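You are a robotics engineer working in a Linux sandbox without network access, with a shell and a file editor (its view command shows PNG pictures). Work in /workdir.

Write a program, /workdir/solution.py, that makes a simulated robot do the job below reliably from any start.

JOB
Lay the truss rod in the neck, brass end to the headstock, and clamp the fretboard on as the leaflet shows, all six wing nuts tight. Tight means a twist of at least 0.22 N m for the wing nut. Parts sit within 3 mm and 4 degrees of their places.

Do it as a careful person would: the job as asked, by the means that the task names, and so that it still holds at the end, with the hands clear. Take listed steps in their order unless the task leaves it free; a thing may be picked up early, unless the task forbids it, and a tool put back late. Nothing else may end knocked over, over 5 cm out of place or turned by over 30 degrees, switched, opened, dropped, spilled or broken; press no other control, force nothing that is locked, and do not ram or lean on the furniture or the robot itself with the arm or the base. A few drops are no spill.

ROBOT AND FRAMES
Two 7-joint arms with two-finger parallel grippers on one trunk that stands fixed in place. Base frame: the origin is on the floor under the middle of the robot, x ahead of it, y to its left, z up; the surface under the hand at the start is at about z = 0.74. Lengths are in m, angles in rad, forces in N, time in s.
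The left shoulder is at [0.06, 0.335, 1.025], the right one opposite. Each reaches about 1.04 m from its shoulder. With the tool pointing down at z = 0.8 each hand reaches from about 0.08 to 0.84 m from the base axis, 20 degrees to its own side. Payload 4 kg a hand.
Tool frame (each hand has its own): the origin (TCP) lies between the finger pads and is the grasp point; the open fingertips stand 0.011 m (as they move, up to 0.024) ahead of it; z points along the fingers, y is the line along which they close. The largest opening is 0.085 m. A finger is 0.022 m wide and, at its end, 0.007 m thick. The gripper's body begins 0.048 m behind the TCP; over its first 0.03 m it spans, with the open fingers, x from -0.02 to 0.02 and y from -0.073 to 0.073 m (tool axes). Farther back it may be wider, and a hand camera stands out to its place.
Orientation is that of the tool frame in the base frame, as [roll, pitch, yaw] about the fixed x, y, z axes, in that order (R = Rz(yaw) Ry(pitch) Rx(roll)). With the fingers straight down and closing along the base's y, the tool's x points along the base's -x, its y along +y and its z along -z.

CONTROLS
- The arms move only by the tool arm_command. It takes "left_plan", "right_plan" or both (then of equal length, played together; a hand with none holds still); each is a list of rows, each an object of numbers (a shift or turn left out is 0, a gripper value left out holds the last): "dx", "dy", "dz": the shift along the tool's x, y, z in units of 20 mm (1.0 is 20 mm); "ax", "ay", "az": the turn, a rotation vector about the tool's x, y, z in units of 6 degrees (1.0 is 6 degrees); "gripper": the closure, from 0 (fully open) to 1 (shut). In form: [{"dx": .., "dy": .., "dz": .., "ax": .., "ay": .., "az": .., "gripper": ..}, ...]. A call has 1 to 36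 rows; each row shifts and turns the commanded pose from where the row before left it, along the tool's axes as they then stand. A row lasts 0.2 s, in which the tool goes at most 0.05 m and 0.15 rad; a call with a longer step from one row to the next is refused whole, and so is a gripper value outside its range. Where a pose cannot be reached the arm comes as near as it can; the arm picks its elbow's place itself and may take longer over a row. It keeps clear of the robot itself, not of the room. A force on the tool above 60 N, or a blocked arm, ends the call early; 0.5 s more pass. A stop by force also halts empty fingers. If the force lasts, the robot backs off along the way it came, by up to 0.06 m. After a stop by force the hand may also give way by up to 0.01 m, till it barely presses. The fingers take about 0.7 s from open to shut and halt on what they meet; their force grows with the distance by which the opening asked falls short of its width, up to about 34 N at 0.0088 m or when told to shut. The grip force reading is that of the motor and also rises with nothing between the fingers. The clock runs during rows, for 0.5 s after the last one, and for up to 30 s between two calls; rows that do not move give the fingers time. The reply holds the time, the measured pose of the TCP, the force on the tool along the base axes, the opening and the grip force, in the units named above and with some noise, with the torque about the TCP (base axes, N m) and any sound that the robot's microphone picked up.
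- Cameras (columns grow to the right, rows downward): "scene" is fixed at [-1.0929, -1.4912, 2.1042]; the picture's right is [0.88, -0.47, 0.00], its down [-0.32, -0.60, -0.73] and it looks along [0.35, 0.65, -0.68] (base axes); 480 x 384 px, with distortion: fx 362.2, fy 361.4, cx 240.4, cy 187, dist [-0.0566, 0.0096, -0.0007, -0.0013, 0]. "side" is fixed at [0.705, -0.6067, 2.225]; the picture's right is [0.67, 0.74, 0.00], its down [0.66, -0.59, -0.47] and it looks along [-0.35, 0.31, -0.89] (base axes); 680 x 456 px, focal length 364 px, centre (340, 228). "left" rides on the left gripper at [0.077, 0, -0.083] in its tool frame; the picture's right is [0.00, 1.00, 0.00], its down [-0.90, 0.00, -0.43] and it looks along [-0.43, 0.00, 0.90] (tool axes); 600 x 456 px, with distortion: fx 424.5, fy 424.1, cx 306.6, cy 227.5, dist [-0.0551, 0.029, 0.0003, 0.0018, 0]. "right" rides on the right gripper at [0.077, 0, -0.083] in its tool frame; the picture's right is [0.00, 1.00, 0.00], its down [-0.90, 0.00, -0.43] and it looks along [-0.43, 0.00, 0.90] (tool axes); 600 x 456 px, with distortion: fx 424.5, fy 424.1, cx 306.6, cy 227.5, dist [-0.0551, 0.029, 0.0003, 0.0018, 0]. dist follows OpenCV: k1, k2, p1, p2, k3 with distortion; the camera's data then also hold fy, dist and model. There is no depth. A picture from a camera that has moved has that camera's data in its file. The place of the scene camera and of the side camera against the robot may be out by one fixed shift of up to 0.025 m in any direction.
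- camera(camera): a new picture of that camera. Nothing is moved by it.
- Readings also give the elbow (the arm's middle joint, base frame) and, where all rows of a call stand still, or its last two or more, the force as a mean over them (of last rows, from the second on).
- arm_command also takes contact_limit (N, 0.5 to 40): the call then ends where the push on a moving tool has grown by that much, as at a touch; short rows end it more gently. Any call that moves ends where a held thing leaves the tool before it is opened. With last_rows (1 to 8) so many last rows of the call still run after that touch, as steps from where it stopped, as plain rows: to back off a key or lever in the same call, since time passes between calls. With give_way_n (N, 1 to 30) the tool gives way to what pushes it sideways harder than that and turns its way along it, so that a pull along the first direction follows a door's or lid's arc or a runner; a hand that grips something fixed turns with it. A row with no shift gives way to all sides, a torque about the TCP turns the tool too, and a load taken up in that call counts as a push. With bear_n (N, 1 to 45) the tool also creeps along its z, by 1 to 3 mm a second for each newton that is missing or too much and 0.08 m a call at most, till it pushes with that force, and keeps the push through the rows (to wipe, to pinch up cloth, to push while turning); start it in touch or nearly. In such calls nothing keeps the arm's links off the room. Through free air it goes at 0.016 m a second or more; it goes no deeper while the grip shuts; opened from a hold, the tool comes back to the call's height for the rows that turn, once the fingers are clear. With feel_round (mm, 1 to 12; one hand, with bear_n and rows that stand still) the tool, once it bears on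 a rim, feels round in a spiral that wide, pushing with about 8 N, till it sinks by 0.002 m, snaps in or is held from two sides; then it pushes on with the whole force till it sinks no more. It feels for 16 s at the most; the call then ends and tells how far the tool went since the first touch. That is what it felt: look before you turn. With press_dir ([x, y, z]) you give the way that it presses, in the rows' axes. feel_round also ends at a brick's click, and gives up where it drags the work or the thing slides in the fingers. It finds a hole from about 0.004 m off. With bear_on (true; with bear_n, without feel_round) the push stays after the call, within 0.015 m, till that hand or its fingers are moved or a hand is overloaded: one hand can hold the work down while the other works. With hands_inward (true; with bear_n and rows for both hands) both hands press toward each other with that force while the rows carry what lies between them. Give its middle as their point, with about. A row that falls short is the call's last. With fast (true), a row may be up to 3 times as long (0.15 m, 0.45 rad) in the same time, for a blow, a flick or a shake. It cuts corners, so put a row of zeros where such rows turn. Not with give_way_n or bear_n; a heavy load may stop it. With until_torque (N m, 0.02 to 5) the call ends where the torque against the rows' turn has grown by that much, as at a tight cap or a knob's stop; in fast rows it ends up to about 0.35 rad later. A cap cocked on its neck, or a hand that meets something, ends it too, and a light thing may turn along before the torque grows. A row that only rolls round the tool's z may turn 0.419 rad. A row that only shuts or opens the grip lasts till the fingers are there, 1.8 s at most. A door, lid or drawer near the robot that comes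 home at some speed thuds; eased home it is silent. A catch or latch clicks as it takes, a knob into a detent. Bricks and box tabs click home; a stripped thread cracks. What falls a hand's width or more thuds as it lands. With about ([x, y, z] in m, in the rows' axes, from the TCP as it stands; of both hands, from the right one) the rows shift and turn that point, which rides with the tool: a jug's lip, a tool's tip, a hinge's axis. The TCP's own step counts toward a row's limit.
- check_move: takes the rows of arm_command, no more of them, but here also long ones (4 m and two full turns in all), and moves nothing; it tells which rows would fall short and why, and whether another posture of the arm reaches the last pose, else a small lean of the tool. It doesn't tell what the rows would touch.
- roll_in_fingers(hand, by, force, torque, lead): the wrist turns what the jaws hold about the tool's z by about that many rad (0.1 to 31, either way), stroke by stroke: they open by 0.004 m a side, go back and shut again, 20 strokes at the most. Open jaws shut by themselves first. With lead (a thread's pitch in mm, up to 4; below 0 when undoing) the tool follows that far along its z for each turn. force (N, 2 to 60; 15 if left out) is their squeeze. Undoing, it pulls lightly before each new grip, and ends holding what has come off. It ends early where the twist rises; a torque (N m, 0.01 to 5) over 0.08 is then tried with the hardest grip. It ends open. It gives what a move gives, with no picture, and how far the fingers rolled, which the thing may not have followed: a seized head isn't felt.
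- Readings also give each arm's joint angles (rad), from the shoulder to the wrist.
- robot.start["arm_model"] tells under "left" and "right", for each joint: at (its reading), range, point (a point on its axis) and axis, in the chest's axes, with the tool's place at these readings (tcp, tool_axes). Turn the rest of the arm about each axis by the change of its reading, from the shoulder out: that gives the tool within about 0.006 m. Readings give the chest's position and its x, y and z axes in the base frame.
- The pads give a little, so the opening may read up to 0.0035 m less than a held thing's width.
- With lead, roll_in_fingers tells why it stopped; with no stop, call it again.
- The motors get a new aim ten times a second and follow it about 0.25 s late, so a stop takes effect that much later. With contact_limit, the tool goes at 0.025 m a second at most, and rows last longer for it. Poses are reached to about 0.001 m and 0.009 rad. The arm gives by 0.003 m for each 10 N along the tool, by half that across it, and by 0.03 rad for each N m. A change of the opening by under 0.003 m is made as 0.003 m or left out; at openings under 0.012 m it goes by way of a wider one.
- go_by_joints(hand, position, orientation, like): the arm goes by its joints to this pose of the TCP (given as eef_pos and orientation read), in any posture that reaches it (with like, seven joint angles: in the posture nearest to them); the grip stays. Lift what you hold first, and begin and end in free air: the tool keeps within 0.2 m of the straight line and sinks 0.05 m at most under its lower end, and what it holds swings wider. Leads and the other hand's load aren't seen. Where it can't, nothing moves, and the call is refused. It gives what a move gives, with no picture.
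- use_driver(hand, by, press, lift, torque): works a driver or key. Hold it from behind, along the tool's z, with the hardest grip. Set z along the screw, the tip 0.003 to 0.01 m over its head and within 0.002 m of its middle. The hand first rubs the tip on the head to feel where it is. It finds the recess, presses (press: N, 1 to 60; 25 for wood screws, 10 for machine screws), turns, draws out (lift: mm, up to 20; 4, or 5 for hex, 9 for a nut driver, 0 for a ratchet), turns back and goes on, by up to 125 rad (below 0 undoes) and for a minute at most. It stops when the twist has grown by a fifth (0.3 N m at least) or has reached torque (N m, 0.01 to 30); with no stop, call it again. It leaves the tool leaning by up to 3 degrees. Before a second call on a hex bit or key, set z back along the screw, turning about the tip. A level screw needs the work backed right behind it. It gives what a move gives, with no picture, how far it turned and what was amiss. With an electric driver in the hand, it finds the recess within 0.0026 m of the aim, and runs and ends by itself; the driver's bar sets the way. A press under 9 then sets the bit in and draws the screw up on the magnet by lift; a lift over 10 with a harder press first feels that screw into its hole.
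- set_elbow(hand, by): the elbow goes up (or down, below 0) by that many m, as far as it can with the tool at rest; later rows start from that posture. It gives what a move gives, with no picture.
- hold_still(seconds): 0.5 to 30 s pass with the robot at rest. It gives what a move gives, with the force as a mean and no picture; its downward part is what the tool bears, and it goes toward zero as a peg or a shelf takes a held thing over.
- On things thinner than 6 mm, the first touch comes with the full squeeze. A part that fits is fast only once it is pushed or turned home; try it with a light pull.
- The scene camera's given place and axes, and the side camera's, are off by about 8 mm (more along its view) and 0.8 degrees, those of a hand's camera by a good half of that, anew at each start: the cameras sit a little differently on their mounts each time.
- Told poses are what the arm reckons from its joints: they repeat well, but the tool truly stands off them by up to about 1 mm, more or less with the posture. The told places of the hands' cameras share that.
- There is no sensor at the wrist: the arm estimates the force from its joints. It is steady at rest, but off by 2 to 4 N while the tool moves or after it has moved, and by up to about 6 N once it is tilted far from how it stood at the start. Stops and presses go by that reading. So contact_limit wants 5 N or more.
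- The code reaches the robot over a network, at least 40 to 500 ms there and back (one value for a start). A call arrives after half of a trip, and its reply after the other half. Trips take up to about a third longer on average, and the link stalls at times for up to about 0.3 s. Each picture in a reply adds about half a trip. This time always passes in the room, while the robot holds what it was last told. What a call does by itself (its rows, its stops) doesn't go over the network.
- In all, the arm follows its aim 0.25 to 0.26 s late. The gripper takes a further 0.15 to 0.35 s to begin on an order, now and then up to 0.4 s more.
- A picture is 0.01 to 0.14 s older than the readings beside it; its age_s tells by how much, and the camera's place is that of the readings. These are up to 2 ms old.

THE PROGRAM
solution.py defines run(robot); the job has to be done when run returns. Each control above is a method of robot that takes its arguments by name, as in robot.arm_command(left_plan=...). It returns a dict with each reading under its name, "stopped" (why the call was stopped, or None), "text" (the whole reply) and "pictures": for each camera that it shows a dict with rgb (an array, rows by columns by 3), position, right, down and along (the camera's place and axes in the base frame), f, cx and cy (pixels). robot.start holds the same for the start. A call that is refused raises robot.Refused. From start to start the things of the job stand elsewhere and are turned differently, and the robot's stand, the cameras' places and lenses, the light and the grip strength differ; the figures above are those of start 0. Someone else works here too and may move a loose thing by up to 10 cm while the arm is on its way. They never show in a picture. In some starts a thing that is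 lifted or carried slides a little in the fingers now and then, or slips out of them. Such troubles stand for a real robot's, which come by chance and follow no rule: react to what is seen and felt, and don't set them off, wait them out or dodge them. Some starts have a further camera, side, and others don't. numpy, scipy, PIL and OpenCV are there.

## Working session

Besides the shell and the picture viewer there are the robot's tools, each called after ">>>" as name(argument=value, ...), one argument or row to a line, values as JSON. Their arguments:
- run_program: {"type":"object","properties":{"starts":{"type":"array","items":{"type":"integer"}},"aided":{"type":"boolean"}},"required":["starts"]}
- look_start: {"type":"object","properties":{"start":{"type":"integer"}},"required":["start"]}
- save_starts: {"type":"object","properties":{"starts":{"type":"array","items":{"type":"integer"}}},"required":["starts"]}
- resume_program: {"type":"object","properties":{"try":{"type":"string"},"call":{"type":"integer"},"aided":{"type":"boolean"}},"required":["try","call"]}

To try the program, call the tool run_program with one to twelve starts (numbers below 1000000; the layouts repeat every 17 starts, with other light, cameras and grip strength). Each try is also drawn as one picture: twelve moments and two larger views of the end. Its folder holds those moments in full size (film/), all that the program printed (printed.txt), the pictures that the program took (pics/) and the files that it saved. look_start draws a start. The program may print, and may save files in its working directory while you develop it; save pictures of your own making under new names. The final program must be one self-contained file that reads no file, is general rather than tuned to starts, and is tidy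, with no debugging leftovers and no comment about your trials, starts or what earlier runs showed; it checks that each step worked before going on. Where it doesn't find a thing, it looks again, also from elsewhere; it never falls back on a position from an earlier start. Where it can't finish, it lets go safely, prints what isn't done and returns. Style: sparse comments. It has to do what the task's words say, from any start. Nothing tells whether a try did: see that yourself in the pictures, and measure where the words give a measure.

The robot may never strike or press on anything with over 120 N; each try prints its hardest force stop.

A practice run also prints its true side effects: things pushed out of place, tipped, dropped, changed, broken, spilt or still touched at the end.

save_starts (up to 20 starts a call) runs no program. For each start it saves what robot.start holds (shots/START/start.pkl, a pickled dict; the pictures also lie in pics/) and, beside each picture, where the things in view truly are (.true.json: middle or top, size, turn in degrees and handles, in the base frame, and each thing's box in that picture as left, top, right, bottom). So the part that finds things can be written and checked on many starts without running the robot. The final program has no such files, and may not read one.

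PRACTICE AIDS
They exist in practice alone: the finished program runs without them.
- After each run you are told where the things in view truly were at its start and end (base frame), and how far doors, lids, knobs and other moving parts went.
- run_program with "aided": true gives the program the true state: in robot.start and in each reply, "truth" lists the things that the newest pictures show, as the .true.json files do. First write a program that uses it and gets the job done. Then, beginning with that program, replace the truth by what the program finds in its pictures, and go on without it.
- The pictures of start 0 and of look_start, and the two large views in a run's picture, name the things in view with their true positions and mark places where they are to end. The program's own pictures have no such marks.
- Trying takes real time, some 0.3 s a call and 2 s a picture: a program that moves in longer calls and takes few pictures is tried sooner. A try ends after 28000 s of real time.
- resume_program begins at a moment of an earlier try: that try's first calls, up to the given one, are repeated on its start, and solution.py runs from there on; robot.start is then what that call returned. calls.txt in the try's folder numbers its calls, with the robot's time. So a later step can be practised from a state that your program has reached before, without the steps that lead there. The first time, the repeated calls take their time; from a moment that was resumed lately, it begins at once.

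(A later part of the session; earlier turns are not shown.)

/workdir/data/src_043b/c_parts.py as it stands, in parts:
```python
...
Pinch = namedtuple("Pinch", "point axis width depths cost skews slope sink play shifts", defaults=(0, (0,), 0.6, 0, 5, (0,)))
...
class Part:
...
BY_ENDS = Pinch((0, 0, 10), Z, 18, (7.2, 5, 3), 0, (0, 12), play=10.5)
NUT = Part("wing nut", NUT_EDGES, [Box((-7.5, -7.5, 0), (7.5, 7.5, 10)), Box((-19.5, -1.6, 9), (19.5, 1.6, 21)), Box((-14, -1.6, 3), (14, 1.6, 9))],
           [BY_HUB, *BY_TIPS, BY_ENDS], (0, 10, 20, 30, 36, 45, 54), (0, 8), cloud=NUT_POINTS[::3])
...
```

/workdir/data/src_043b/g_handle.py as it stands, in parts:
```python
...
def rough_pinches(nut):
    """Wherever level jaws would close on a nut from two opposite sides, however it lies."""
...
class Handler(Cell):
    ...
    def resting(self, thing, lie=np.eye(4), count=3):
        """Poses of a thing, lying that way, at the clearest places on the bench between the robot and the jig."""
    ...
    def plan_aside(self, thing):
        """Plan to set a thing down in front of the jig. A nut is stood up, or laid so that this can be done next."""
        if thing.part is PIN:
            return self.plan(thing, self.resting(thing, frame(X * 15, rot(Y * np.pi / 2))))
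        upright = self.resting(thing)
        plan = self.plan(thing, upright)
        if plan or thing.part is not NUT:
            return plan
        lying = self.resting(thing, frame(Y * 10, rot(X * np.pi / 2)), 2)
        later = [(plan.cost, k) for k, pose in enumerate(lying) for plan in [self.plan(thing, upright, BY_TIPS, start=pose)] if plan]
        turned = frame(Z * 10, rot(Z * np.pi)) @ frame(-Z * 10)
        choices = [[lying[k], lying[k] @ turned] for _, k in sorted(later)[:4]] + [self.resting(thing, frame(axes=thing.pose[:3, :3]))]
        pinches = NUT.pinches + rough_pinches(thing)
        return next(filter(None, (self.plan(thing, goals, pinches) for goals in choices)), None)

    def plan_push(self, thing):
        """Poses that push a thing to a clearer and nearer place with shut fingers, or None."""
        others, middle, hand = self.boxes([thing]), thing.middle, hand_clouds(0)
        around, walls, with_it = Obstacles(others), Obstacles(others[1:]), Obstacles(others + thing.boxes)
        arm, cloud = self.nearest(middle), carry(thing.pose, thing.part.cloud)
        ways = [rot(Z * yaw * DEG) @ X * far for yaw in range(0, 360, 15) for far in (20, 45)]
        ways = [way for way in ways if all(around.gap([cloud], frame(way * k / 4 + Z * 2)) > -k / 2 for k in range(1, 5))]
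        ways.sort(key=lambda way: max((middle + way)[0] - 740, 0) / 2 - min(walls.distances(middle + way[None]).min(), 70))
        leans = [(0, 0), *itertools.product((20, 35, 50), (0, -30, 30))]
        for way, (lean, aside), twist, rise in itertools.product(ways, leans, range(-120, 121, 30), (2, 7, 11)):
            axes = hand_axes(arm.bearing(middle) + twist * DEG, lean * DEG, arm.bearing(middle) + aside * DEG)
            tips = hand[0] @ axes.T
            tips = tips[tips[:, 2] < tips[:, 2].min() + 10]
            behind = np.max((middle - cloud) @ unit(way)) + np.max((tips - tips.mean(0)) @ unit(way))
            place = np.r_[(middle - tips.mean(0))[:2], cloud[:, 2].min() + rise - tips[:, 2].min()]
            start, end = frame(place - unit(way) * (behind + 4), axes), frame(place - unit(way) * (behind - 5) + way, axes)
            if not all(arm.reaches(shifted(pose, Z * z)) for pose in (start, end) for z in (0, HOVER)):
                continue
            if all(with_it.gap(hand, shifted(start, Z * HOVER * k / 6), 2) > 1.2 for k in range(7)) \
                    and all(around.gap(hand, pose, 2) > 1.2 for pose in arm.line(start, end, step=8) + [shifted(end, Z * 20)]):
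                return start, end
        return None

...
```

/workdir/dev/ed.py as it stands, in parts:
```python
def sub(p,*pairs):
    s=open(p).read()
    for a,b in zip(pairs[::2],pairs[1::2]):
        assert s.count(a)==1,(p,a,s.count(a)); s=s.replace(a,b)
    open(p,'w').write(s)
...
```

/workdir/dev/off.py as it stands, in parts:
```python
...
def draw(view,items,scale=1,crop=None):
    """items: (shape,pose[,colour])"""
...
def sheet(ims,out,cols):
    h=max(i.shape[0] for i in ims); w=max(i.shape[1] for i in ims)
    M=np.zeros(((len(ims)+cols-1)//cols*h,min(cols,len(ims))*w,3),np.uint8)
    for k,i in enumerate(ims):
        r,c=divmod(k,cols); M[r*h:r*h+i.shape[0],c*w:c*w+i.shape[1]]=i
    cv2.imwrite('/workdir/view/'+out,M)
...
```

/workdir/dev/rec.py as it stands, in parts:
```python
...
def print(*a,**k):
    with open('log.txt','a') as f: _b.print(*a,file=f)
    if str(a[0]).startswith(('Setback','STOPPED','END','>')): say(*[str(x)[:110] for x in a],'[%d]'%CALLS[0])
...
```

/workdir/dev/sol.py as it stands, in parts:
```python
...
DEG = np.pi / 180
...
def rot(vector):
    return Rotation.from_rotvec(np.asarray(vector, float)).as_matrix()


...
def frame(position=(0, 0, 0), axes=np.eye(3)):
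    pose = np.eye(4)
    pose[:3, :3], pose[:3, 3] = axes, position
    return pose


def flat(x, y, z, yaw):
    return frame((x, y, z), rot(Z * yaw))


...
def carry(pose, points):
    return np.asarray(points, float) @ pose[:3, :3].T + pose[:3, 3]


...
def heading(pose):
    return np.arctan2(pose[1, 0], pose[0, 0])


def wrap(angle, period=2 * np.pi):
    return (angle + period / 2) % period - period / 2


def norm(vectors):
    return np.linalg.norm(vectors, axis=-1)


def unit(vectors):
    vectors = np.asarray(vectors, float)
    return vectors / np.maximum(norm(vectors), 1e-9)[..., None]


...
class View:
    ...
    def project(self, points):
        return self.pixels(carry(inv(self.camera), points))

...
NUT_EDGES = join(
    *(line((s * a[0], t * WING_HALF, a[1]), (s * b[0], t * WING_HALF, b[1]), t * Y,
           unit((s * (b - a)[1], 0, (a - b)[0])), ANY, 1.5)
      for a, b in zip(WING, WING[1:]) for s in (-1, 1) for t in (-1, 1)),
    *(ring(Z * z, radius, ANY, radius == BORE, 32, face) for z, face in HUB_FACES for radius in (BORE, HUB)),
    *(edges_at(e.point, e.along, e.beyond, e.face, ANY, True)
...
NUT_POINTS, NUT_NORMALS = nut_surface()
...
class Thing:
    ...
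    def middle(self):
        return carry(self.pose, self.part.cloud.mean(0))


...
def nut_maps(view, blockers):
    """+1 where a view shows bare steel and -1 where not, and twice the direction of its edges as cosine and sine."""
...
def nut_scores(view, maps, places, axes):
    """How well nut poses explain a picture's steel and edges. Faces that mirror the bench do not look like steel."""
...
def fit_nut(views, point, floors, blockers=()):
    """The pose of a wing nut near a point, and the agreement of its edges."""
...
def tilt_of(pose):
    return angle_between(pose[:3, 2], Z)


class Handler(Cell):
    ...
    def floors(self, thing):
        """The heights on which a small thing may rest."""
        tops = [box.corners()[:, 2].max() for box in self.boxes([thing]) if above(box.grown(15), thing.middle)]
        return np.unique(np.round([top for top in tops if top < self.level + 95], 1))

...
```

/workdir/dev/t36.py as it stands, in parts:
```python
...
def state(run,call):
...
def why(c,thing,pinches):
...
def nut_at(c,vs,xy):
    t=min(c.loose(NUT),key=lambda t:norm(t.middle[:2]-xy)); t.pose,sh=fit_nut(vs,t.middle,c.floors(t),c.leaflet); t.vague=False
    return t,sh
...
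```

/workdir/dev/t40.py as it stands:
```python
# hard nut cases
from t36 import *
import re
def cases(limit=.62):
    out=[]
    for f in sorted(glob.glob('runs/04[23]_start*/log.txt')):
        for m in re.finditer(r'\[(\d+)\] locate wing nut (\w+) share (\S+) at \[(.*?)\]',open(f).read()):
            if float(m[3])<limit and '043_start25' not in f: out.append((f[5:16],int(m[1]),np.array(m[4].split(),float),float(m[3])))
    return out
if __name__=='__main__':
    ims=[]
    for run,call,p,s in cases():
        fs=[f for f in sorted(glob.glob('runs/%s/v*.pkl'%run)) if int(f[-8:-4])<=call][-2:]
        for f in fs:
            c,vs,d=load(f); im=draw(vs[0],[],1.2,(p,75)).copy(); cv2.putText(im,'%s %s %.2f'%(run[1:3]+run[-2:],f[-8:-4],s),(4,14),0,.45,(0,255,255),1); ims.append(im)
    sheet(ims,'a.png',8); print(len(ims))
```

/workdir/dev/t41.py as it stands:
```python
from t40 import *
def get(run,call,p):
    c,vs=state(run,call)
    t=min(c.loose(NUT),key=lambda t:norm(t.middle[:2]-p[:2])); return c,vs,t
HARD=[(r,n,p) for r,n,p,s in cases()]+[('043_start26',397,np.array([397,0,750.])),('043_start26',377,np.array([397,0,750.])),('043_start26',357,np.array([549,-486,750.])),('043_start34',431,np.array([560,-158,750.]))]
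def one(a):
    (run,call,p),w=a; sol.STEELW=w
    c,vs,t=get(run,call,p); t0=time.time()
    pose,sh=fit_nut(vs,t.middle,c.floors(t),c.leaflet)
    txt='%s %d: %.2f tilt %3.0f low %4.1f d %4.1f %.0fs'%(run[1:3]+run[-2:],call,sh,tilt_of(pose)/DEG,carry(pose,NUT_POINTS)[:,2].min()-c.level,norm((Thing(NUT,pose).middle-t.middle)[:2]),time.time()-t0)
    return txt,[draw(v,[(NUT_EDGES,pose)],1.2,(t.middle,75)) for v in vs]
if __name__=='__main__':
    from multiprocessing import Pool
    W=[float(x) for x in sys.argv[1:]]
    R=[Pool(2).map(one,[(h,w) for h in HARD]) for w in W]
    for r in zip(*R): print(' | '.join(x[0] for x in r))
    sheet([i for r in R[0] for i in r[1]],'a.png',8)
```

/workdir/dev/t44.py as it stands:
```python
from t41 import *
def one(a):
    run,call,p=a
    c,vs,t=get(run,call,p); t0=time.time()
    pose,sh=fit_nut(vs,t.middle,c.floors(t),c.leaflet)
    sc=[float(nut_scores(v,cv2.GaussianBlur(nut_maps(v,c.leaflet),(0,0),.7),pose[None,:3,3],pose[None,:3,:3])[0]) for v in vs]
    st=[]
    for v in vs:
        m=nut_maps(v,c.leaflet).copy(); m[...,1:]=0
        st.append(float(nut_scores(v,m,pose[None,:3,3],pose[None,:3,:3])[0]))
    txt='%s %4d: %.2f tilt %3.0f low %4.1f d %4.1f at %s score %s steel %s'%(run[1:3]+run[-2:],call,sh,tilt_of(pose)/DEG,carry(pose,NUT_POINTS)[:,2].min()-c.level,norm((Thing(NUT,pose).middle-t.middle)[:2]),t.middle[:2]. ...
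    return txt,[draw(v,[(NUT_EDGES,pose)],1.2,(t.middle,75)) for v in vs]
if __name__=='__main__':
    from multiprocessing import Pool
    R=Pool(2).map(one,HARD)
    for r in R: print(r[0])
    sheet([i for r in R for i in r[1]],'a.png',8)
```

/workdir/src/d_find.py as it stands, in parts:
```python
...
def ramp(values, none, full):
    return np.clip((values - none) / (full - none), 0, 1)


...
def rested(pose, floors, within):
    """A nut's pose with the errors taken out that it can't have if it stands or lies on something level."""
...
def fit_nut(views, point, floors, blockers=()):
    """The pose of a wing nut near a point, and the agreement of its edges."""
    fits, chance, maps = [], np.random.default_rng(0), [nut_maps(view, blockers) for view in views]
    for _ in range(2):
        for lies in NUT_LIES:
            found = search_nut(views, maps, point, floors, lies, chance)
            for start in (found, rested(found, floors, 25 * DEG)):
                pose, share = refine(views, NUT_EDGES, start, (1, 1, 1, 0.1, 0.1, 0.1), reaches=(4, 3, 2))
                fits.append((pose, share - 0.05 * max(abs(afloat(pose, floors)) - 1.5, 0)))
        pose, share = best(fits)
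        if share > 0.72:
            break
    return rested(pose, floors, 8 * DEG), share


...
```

```bash
cd /workdir; cat > dev/t45.py <<'E'
from t41 import *
def takes():
    out=[]
    for f in sorted(glob.glob('runs/04[23]_start*/log.txt')):
        for m in re.finditer(r'\[(\d+)\] take wing nut \[(.*?)\] yaw (\S+) tilt (\S+)',open(f).read()):
            out.append((f[5:16],int(m[1]),np.array(m[2].split(),float),float(m[3]),float(m[4])))
    return out
def one(a):
    run,call,p,yaw,tilt=a
    c,vs,t=get(run,call,p); t0=time.time()
    if max(norm(v.project(p[None])[0]-v.centre) for v in vs)>150: return None
    pose,sh=fit_nut(vs,t.middle,c.floors(t),c.leaflet)
    sc=[float(nut_scores(v,cv2.GaussianBlur(nut_maps(v,c.leaflet),(0,0),.7),pose[None,:3,3],pose[None,:3,:3])[0]) for v in vs]
    return np.mean(sc),'%s %4d: %.2f tilt %3.0f (%3.0f) dyaw %4.0f low %4.1f d %4.1f at %s score %s %.0fs'%(run[1:3]+run[-2:],call,sh,tilt_of(pose)/DEG,tilt,wrap(heading(pose)/DEG-yaw,180),carry(pose,NUT_POINTS)[:,2].min()-c.level,norm(pose[:3,3]-p),t.middle[:2].round(),np.round(sc),time.time()-t0),norm(pose[:3,3]-p),sh
if __name__=='__main__':
    from multiprocessing import Pool
    T=takes(); print(len(T))
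    R=sorted(filter(None,Pool(2).map(one,T[::2])))
    for k,r in enumerate(R):
        if k<10 or r[2]>1.2 or r[3]<.7: print(r[1])
    print(len(R),np.percentile([r[0] for r in R],[5,25,50,75]),np.percentile([r[2] for r in R],[50,75,95]),np.percentile([r[3] for r in R],[5,25,50]))
E
time python3 dev/t45.py
```

```text
288
4228  797: 0.73 tilt  90 ( 90) dyaw    1 low -0.3 d  1.9 at [ 897. -157.] score [88. 32.] 3s
4333  461: 0.89 tilt 122 (121) dyaw    0 low  0.5 d  0.4 at [ 728. -141.] score [36. 88.] 4s
4328  639: 0.74 tilt  90 ( 90) dyaw   -1 low -0.1 d  0.3 at [396.  76.] score [73. 59.] 2s
4328  531: 0.78 tilt  90 ( 90) dyaw   -0 low -0.3 d  0.1 at [389.  -5.] score [84. 50.] 3s
4228  895: 0.71 tilt  90 ( 90) dyaw    2 low  0.2 d  3.4 at [ 885. -160.] score [85. 49.] 6s
4226  888: 0.75 tilt 140 ( 37) dyaw   -2 low  0.3 d 10.1 at [ 489. -379.] score [58. 82.] 3s
4229  785: 0.90 tilt   0 (  0) dyaw   13 low  0.3 d  0.1 at [398.  -1.] score [75. 65.] 3s
4333  339: 0.79 tilt  90 ( 90) dyaw   -0 low  0.4 d  0.1 at [ 394. -189.] score [90. 54.] 3s
4328  428: 0.83 tilt  90 ( 90) dyaw   -1 low -0.0 d  0.2 at [396.  76.] score [87. 58.] 3s
4333  568: 0.79 tilt  90 ( 90) dyaw   -0 low  0.3 d  0.1 at [395.  76.] score [74. 76.] 3s
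4218  743: 0.88 tilt 120 (121) dyaw    3 low  0.4 d  6.5 at [755. -64.] score [105.  57.] 3s
4227  514: 0.69 tilt  90 ( 90) dyaw   -0 low  0.4 d  0.1 at [ 800. -287.] score [96. 91.] 5s
4225  614: 0.68 tilt  90 ( 90) dyaw   -0 low  0.3 d  0.1 at [ 749. -222.] score [97. 97.] 4s
4320  464: 0.63 tilt  90 ( 90) dyaw    0 low  0.1 d  0.2 at [ 784. -190.] score [111.  90.] 5s
4220  515: 0.64 tilt  90 ( 90) dyaw   -0 low  0.3 d  0.4 at [ 785. -191.] score [110.  94.] 6s
144 [72.25 82.75 86.43 94.07] [0.06 0.12 0.49] [0.72 0.81 0.85]
real	3m17.070s
user	6m14.174s
sys	0m13.602s
```

```bash
cd /workdir; grep -n -B6 -A5 "\[785\] take" runs/042_start29/log.txt | cut -c1-200
```

```text
106-     got width 16.8
107-   [731] in hand, 1 views: share 0.90 slid 0.8 [-0.1 -0.3  0.7 -0.   0.1  0. ]
108-## step 17 run_down call 736 t=1559
109-## step 18 start_nut call 759 t=1647
110-  [767] take wing nut [ 756.82 -343.11  739.99] yaw 172.2 tilt 0.0 right: width 17 open 29 lean 0 twist -0.1 stretch 699 cost 0.8 -> goal lean 0 twist -0.3
111-     got width 16.8
112:  [785] take wing nut [397.77  -0.29 740.12] yaw 31.4 tilt 0.0 left: width 17 open 29 lean 0 twist -1.3 stretch 479 cost 0.7 -> goal lean 0 twist 0.1
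113-     got width 16.8
114-   [796] in hand, 1 views: share 0.92 slid 0.5 [0.5 0.2 0.2 0.  0.6 0. ]
115-## step 19 run_down call 801 t=1730
116-## step 20 tighten call 824 t=1815
117-   [837] stroke: tight False turned 3.27 T 0.70 opening 16.5 height 0.0
```

```bash
cd /workdir; cat > dev/t46.py <<'E'
from t41 import *
c,vs,t=get('042_start29',785,np.array([398,0,740.]))
pose,sh=fit_nut(vs,t.middle,c.floors(t),c.leaflet)
print(heading(pose)/DEG,sh,[v.call for v in vs])
old=flat(397.77,-.29,740.12,31.4*DEG)
sheet([draw(v,[(NUT_EDGES,p)],2,(t.middle,75)) for p in (pose,old) for v in vs],'a.png',4)
E
python3 dev/t46.py
```

```text
44.191558950036885 0.9011070657115728 [782, 785]
```

View /workdir/view/a.png

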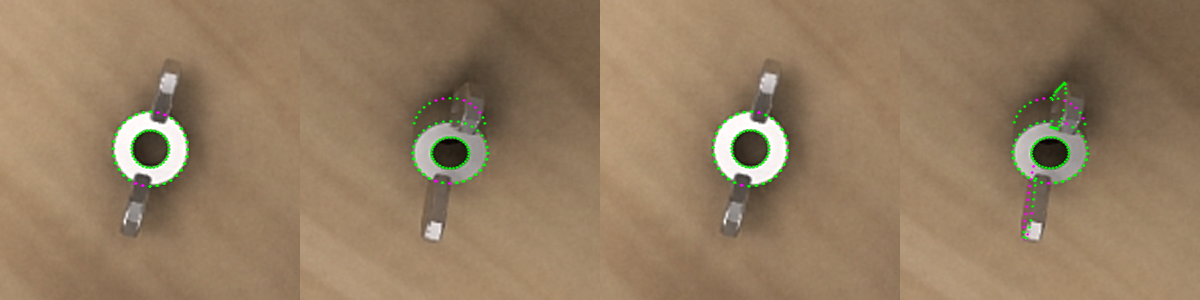

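```bash
cd /workdir; python3 - <<'E'
import sys; sys.path.insert(0,'dev')
from ed import *
sub('src/d_find.py','''    return rested(pose, floors, 8 * DEG), share
''','''    score = np.mean([nut_scores(view, seen, pose[None, :3, 3], pose[None, :3, :3]) for view, seen in zip(views, maps)])
    return rested(pose, floors, 8 * DEG), share * ramp(score, 25, 45)
''')
E
python3 dev/build.py; time python3 dev/t44.py; time python3 dev/t37.py
```

```text
4218  683: 0.85 tilt 120 low  0.5 d  4.0 at [755. -65.] score [106.  58.] steel [ 37. -11.]
4218  743: 0.88 tilt 120 low  0.4 d  3.3 at [755. -64.] score [105.  57.] steel [ 38. -12.]
4219  646: 0.44 tilt  19 low -0.5 d  7.7 at [977. 266.] score [33. 32.] steel [0. 0.]
4219  857: 0.00 tilt  29 low -0.5 d  8.7 at [977. 265.] score [10. 10.] steel [0. 0.]
4220  478: 0.62 tilt  90 low  8.4 d  2.8 at [ 501. -240.] score [90. 65.] steel [45. 24.]
4220 1010: 0.00 tilt  39 low -0.1 d 16.7 at [ 563. -315.] score [-13.  14.] steel [-24. -14.]
4224  652: 0.00 tilt  29 low  0.5 d  7.5 at [973. 220.] score [11. 11.] steel [0. 0.]
4224  783: 0.00 tilt  74 low  0.4 d  8.6 at [ 971. -203.] score [ 9. 12.] steel [0. 0.]
4226  292: 0.82 tilt 144 low  0.5 d  5.2 at [ 488. -381.] score [68. 44.] steel [ 13. -28.]
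4226  828: 0.81 tilt 141 low  0.5 d  3.3 at [ 489. -379.] score [60. 49.] steel [  3. -19.]
4228  828: 0.69 tilt  90 low  0.2 d  5.0 at [ 890. -160.] score [89. 48.] steel [41.  0.]
4228  895: 0.71 tilt  90 low  0.2 d  7.0 at [ 885. -160.] score [85. 49.] steel [38.  0.]
4228  938: 0.73 tilt  90 low  0.2 d  1.6 at [ 884. -152.] score [79. 47.] steel [29.  0.]
4326  290: 0.83 tilt 145 low  0.6 d  4.7 at [ 489. -381.] score [69. 46.] steel [ 13. -24.]
4330  390: 0.00 tilt 124 low  0.3 d  2.6 at [398. -74.] score [-10. -11.] steel [-14. -16.]
4332  694: 0.00 tilt  71 low  0.0 d  6.1 at [970. 236.] score [10.  7.] steel [0. 0.]
4326  397: 0.93 tilt 180 low  0.4 d  0.7 at [398.  -0.] score [97. 77.] steel [19. 15.]
4326  377: 0.92 tilt 180 low  0.1 d  0.3 at [398.   0.] score [95. 88.] steel [20. 17.]
4326  357: 0.87 tilt 180 low  8.9 d  8.8 at [ 548. -495.] score [101.  93.] steel [22. 19.]
4334  431: 0.93 tilt   0 low -0.1 d  2.4 at [ 563. -159.] score [89. 88.] steel [25. 16.]
042_start18 [ 921. -142.  748.] tilt 90
   9.0s right w38 rough d[7.  4.5 3. ] lean 36 -> tilt 90 lean 36 at [397.  85.] cost 2.8
   0.7s right w39 d[7.2 5.  3. ] lean 54 -> tilt 0 lean 36 at [397.   0.] cost 2.3
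042_start20 [ 826. -186.  747.] tilt 120
   9.2s NONE
   push (array([-52., -14.,   0.]), 20)
042_start20 [ 516. -389.  757.] tilt 90
   11.0s right w21 rough d[7.  4.5 3. ] lean 20 -> tilt 90 lean 2 at [397.  85.] cost 2.1
   0.6s right w39 d[7.2 5.  3. ] lean 54 -> tilt 0 lean 36 at [397.   0.] cost 2.3
042_start25 [808. -65. 748.] tilt 120
   9.0s right w39 rough d[4.8 4.5 3. ] lean 30 -> tilt 90 lean 60 at [391.  84.] cost 3.2
   0.4s right w39 d[7.2 5.  3. ] lean 54 -> tilt 0 lean 36 at [396.   0.] cost 2.3
042_start26 [ 573. -481.  757.] tilt 90
   13.0s right w34 rough d[3.4 3. ] lean 0 -> tilt 90 lean 0 at [398.   0.] cost 1.7
   0.5s right w38 d[7.1 6.6] lean 54 -> tilt 0 lean 36 at [398.   0.] cost 2.9
042_start26 [ 488. -369.  748.] tilt 120
   10.1s NONE
   push None
042_start28 [ 886. -150.  748.] tilt 90
   10.7s NONE
   push (array([-52., -14.,   0.]), 50)
042_start18 [754. -60. 748.] tilt 119
   9.1s left w39 rough d[3.8 3. ] lean 20 -> tilt 90 lean 49 at [397.  85.] cost 2.7
   0.7s right w39 d[7.2 5.  3. ] lean 54 -> tilt 0 lean 36 at [397.   0.] cost 2.3
043_start34 [ 561. -158.  748.] tilt 0
   13.7s NONE
   push None
043_start26 [398.   0. 752.] tilt 180
   19.8s right w17 d[5.5 4.5] lean 0 -> tilt 180 lean 0 at [398.   0.] cost 0.5
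   18.2s right w17 d[5.5 4.5] lean 0 -> tilt 180 lean 0 at [398.   0.] cost 0.5
   18.7s right w17 d[5.5 4.5] lean 0 -> tilt 180 lean 0 at [398.   0.] cost 0.5
   19.2s right w17 d[5.5 4.5] lean 0 -> tilt 180 lean 0 at [398.   0.] cost 0.5
043_start26 [ 488. -376.  751.] tilt 145
   10.9s right w39 rough d[6.7 4.5 3. ] lean 0 -> tilt 90 lean 55 at [393.  84.] cost 4.0
   0.5s left w39 d[7.2 5.  3. ] lean 30 -> tilt 0 lean 60 at [398. -75.] cost 2.3
043_start26 [ 573. -481.  757.] tilt 90
   15.7s right w34 rough d[3.3 3. ] lean 0 -> tilt 90 lean 0 at [398.   0.] cost 1.7
   0.6s right w38 d[7.1 6.6] lean 54 -> tilt 0 lean 36 at [398.   0.] cost 2.9
real	0m38.396s
user	1m12.611s
sys	0m2.914s

real	2m24.765s
user	3m45.564s
sys	0m1.566s
```

```bash
cd /workdir; python3 - <<'E'
import sys; sys.path.insert(0,'dev')
from ed import *
sub('src/d_find.py','ramp(score, 25, 45)','ramp(score, 30, 50)')
sub('src/g_handle.py','''        choices = [[lying[k], lying[k] @ turned] for _, k in sorted(later)[:4]] + [self.resting(thing, frame(axes=thing.pose[:3, :3]))]
        pinches = NUT.pinches + rough_pinches(thing)
''','''        # One that stands on its wings is set down aslant, so that it comes to lie.
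        as_it_is = frame(axes=thing.pose[:3, :3] @ rot(X * 30 * DEG * (tilt_of(thing.pose) > 160 * DEG)))
        choices = [[lying[k], lying[k] @ turned] for _, k in sorted(later)[:4]] + [self.resting(thing, as_it_is)]
        pinches = NUT.pinches + BY_WING + rough_pinches(thing)
''','''        for way, (lean, aside), twist, rise in itertools.product(ways, leans, range(-120, 121, 30), (2, 7, 11)):
''','''        spots = [(2, 0), (7, 0), (11, 0), (11, -6), (11, 6)]
        for way, (lean, aside), twist, (rise, off) in itertools.product(ways, leans, range(-120, 121, 30), spots):
''','''            place = np.r_[(middle - tips.mean(0))[:2], cloud[:, 2].min() + rise - tips[:, 2].min()]
''','''            place = np.r_[(middle - tips.mean(0))[:2], cloud[:, 2].min() + rise - tips[:, 2].min()] + off * np.cross(Z, unit(way))
''')
sub('src/c_parts.py','''NUT = Part("wing nut"''','''BY_WING = [Pinch((x, 0, 16.5), Y, 3.2, (6, 3.5), 2, (0, 15), play=2, shifts=(0, -7, 7)) for x in (-15, 15)]
NUT = Part("wing nut"''')
E
python3 dev/build.py; cat > dev/t47.py <<'E'
from t37 import *
if __name__=='__main__':
    from multiprocessing import Pool
    for o in Pool(2).map(one,[8,9,1,6]): print(o)
    c,vs=state('043_start34',431); t,sh=nut_at(c,vs,(560,-158)); print(t.pose, why(c,t,BY_WING))
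    sheet([draw(v,[(NUT_EDGES,t.pose)],2,(t.middle,150)) for v in vs],'a.png',2)
E
time python3 dev/t47.py
```

```text
043_start34 [ 561. -158.  748.] tilt 0
   16.1s NONE
   push None
043_start26 [398.   0. 752.] tilt 180
   22.6s right w17 rough d[7.  4.5 3. ] lean 0 -> tilt 150 lean 30 at [398.   0.] cost 1.4
   14.7s right w39 rough d[5.3 4.5 3. ] lean 54 -> tilt 90 lean 7 at [398.  85.] cost 2.8
   0.7s right w39 d[7.2 5.  3. ] lean 54 -> tilt 0 lean 36 at [398.   0.] cost 2.3
042_start20 [ 826. -186.  747.] tilt 120
   10.3s NONE
   push (array([-52., -14.,   0.]), 20)
042_start28 [ 886. -150.  748.] tilt 90
   12.6s NONE
   push (array([-52., -14.,   0.]), 50)
[[   0.94   -0.33    0.    560.34]
 [   0.33    0.94    0.   -158.03]
 [  -0.      0.      1.    739.81]
 [   0.      0.      0.      1.  ]] {'3 reach': 1033, '3 hit caul1,caul2,fretboard0,fretboard1,jig0,jig1': 191, '3 hit jig0': 170, '3 hit caul1,caul2,fretboard1,jig0,jig1': 105, '3 hit caul1,fretboard1,jig0': 101, '3 hit board0,jig0': 80, '3 hit caul1,fretboard0,fretboard1,jig0': 59, '3 hit caul1,caul2,fretboard1,jig0,jig1,self0': 47, '3 hit fretboard1,jig0': 39, '3 hit caul1,fretboard1,jig0,self0': 37}
real	1m29.544s
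user	2m8.007s
sys	0m0.859s
```

View /workdir/view/a.png

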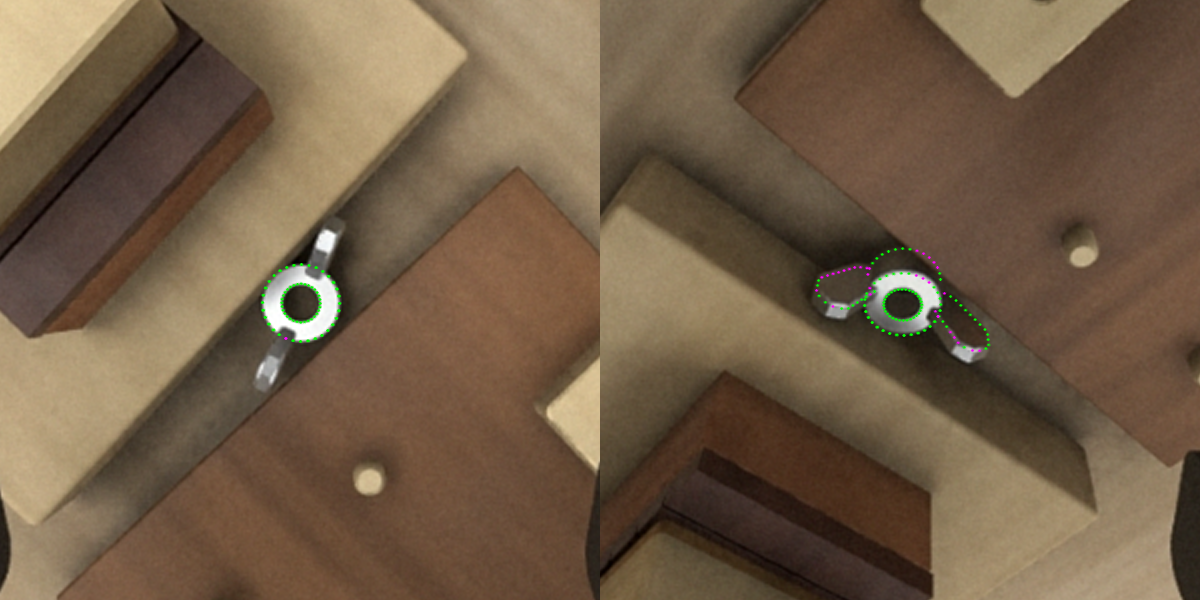

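```bash
cd /workdir; python3 - <<'E'
import sys; sys.path.insert(0,'dev')
from ed import *
sub('src/g_handle.py','NUT.pinches + BY_WING + rough','NUT.pinches + rough','''        spots = [(2, 0), (7, 0), (11, 0), (11, -6), (11, 6)]
        for way, (lean, aside), twist, (rise, off) in itertools.product(ways, leans, range(-120, 121, 30), spots):
''','''        for way, (lean, aside), twist, rise in itertools.product(ways, leans, range(-120, 121, 30), (2, 7, 11)):
''',' + off * np.cross(Z, unit(way))','')
sub('src/c_parts.py','''BY_WING = [Pinch((x, 0, 16.5), Y, 3.2, (6, 3.5), 2, (0, 15), play=2, shifts=(0, -7, 7)) for x in (-15, 15)]
''','')
E
python3 dev/build.py; (python3 dev/t35.py 043_start25 043_start26 043_start34 043_start18 043_start20 & python3 dev/t35.py 043_start28 043_start30 043_start31 043_start32 043_start33; wait); grep -h -m1 stock runs/043_start*/log.txt; python3 dev/build.py rec.py go.py
```

```text
043_start25 9s boar(548,-156,746) rod(749,447,744) fret(678,449,760) caul(676,-84,752) bar(752,148,746) bar(878,-161,746) bar(900,-238,746) pin(594,-183,766) pin(591,-127,766) nut(600,-301,751) nut(470,-249,751) nut(749,-221,751) nut(808,-72,751) nut(360,127,751) nut(309,-4,751)
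043_start26 9s boar(558,-471,746) rod(753,133,744) fret(684,135,760) caul(687,-334,752) bar(920,-473,746) bar(753,-198,746) bar(771,-393,746) pin(602,-499,765) pin(602,-443,765) nut(489,-381,751) nut(573,-484,751) nut(724,-616,751) nut(853,-571,751) nut(446,-601,751) nut(560,-596,751)
043_start34 9s boar(562,-261,745) rod(774,376,744) fret(698,350,760) caul(690,-138,751) bar(881,-212,746) bar(759,31,746) bar(760,-156,746) pin(607,-287,765) pin(605,-231,765) nut(546,-192,751) nut(761,-269,751) nut(774,-331,751) nut(695,-402,751) nut(435,-6,751) nut(323,-108,751)
043_start18 8s boar(539,-256,746) rod(751,329,744) fret(679,366,760) caul(683,-138,751) bar(774,-173,746) bar(758,10,745) bar(782,-378,746) pin(585,-280,765) pin(580,-224,765) nut(515,-239,751) nut(589,-413,751) nut(389,-269,751) nut(382,-386,751) nut(746,-63,751) nut(921,-142,751)
043_start20 8s boar(523,-308,746) rod(754,327,744) fret(680,329,760) caul(667,-154,751) bar(757,28,745) bar(818,-298,746) bar(727,-183,746) pin(571,-330,765) pin(563,-274,765) nut(500,-238,751) nut(512,-366,751) nut(786,-191,751) nut(837,-186,751) nut(381,-384,751) nut(391,-121,751)
043_start28 9s boar(538,-280,746) rod(758,319,744) fret(691,340,760) caul(680,-141,752) bar(751,22,746) bar(745,-345,746) bar(747,-163,746) pin(584,-303,765) pin(579,-248,765) nut(591,-201,751) nut(485,-253,751) nut(655,-435,751) nut(909,-348,751) nut(377,-427,751) nut(905,-162,751)
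043_start30 10s boar(556,-420,746) rod(775,214,743) fret(687,199,759) caul(690,-349,751) bar(758,-105,745) bar(842,-374,745) bar(866,-453,745) pin(601,-448,765) pin(600,-392,765) nut(428,-352,750) nut(388,-141,750) nut(615,-537,750) nut(324,-334,750) nut(352,-440,750) nut(528,-595,750)
043_start31 9s boar(542,-275,745) rod(759,336,744) fret(683,372,759) caul(689,-145,751) bar(757,11,746) bar(757,-144,745) bar(836,-225,745) pin(588,-299,765) pin(583,-243,765) nut(569,-372,751) nut(586,-178,751) nut(757,-351,751) nut(488,-405,751) nut(430,-149,751) nut(351,-321,751)
043_start32 9s boar(556,-369,746) rod(761,235,744) fret(699,287,760) caul(681,-284,751) bar(916,-379,746) bar(750,-128,746) bar(800,-325,746) pin(600,-397,765) pin(600,-341,765) nut(585,-295,751) nut(530,-292,751) nut(439,-323,751) nut(780,-241,751) nut(398,-433,751) nut(303,-102,751)
043_start33 8s boar(556,-320,745) rod(752,328,744) fret(679,290,760) caul(678,-253,751) bar(878,-203,745) bar(752,-56,746) bar(744,-224,745) pin(600,-348,765) pin(600,-292,765) nut(788,-334,751) nut(570,-457,751) nut(805,-195,751) nut(846,-327,751) nut(403,-128,751) nut(305,-241,751)
   [54] stock boar(539,-256,746) rod(751,329,744) fret(679,366,760) caul(683,-138,751) bar(774,-173,746) bar(758,10,745) bar(782,-378,746) pin(585,-280,765) pin(580,-224,765) nut(515,-239,751) nut(589,-413,751) nut(389,-269,751) nut(382,-386,751) nut(746,-63,751) nut(921,-142,751)
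   [54] stock boar(523,-308,746) rod(754,327,744) fret(680,329,760) caul(667,-154,751) bar(757,28,745) bar(818,-298,746) bar(727,-183,746) pin(571,-330,765) pin(563,-274,765) nut(500,-238,751) nut(512,-366,751) nut(786,-191,751) nut(837,-186,751) nut(381,-384,751) nut(391,-121,751)
   [54] stock boar(548,-156,746) rod(749,425,745) fret(678,449,760) caul(676,-84,752) bar(752,148,746) bar(878,-161,746) bar(900,-238,746) pin(594,-183,766) pin(591,-127,766) nut(600,-301,751) nut(470,-249,751) nut(749,-221,751) nut(808,-72,751) nut(360,127,751) nut(309,-4,751)
   [54] stock boar(558,-471,746) rod(753,133,744) fret(684,135,760) caul(687,-334,752) bar(920,-473,746) bar(753,-198,746) bar(771,-393,746) pin(602,-499,765) pin(602,-443,765) nut(489,-381,751) nut(573,-484,751) nut(724,-616,751) nut(853,-571,751) nut(446,-601,751) nut(560,-596,751)
   [54] stock boar(538,-280,746) rod(758,319,744) fret(691,340,760) caul(680,-141,752) bar(751,22,746) bar(745,-345,746) bar(747,-163,746) pin(584,-303,765) pin(579,-248,765) nut(591,-201,751) nut(485,-253,751) nut(655,-435,751) nut(909,-348,751) nut(377,-427,751) nut(905,-162,751)
   [54] stock boar(556,-420,746) rod(775,214,743) fret(687,199,759) caul(690,-349,751) bar(758,-105,745) bar(842,-374,745) bar(866,-453,745) pin(601,-448,765) pin(600,-392,765) nut(428,-352,750) nut(388,-141,750) nut(615,-537,750) nut(324,-334,750) nut(352,-440,750) nut(528,-595,750)
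   [54] stock boar(542,-275,745) rod(759,336,744) fret(683,372,759) caul(689,-145,751) bar(757,11,746) bar(757,-144,745) bar(836,-225,745) pin(588,-299,765) pin(583,-243,765) nut(569,-372,751) nut(586,-178,751) nut(757,-351,751) nut(488,-405,751) nut(430,-149,751) nut(351,-321,751)
   [54] stock boar(556,-369,746) rod(761,235,744) fret(699,287,760) caul(681,-284,751) bar(916,-379,746) bar(750,-128,746) bar(800,-325,746) pin(600,-397,765) pin(600,-341,765) nut(585,-295,751) nut(530,-292,751) nut(439,-323,751) nut(780,-241,751) nut(398,-433,751) nut(303,-102,751)
   [54] stock boar(556,-320,745) rod(752,328,744) fret(679,290,760) caul(678,-253,751) bar(878,-203,745) bar(752,-56,746) bar(744,-224,745) pin(600,-348,765) pin(600,-292,765) nut(788,-334,751) nut(570,-457,751) nut(805,-195,751) nut(846,-327,751) nut(403,-128,751) nut(305,-241,751)
   [54] stock boar(562,-261,745) rod(774,376,744) fret(698,350,760) caul(690,-138,751) bar(881,-212,746) bar(759,31,746) bar(760,-156,746) pin(607,-287,765) pin(605,-231,765) nut(546,-192,751) nut(761,-269,751) nut(774,-331,751) nut(695,-402,751) nut(435,-6,751) nut(323,-108,751)
```

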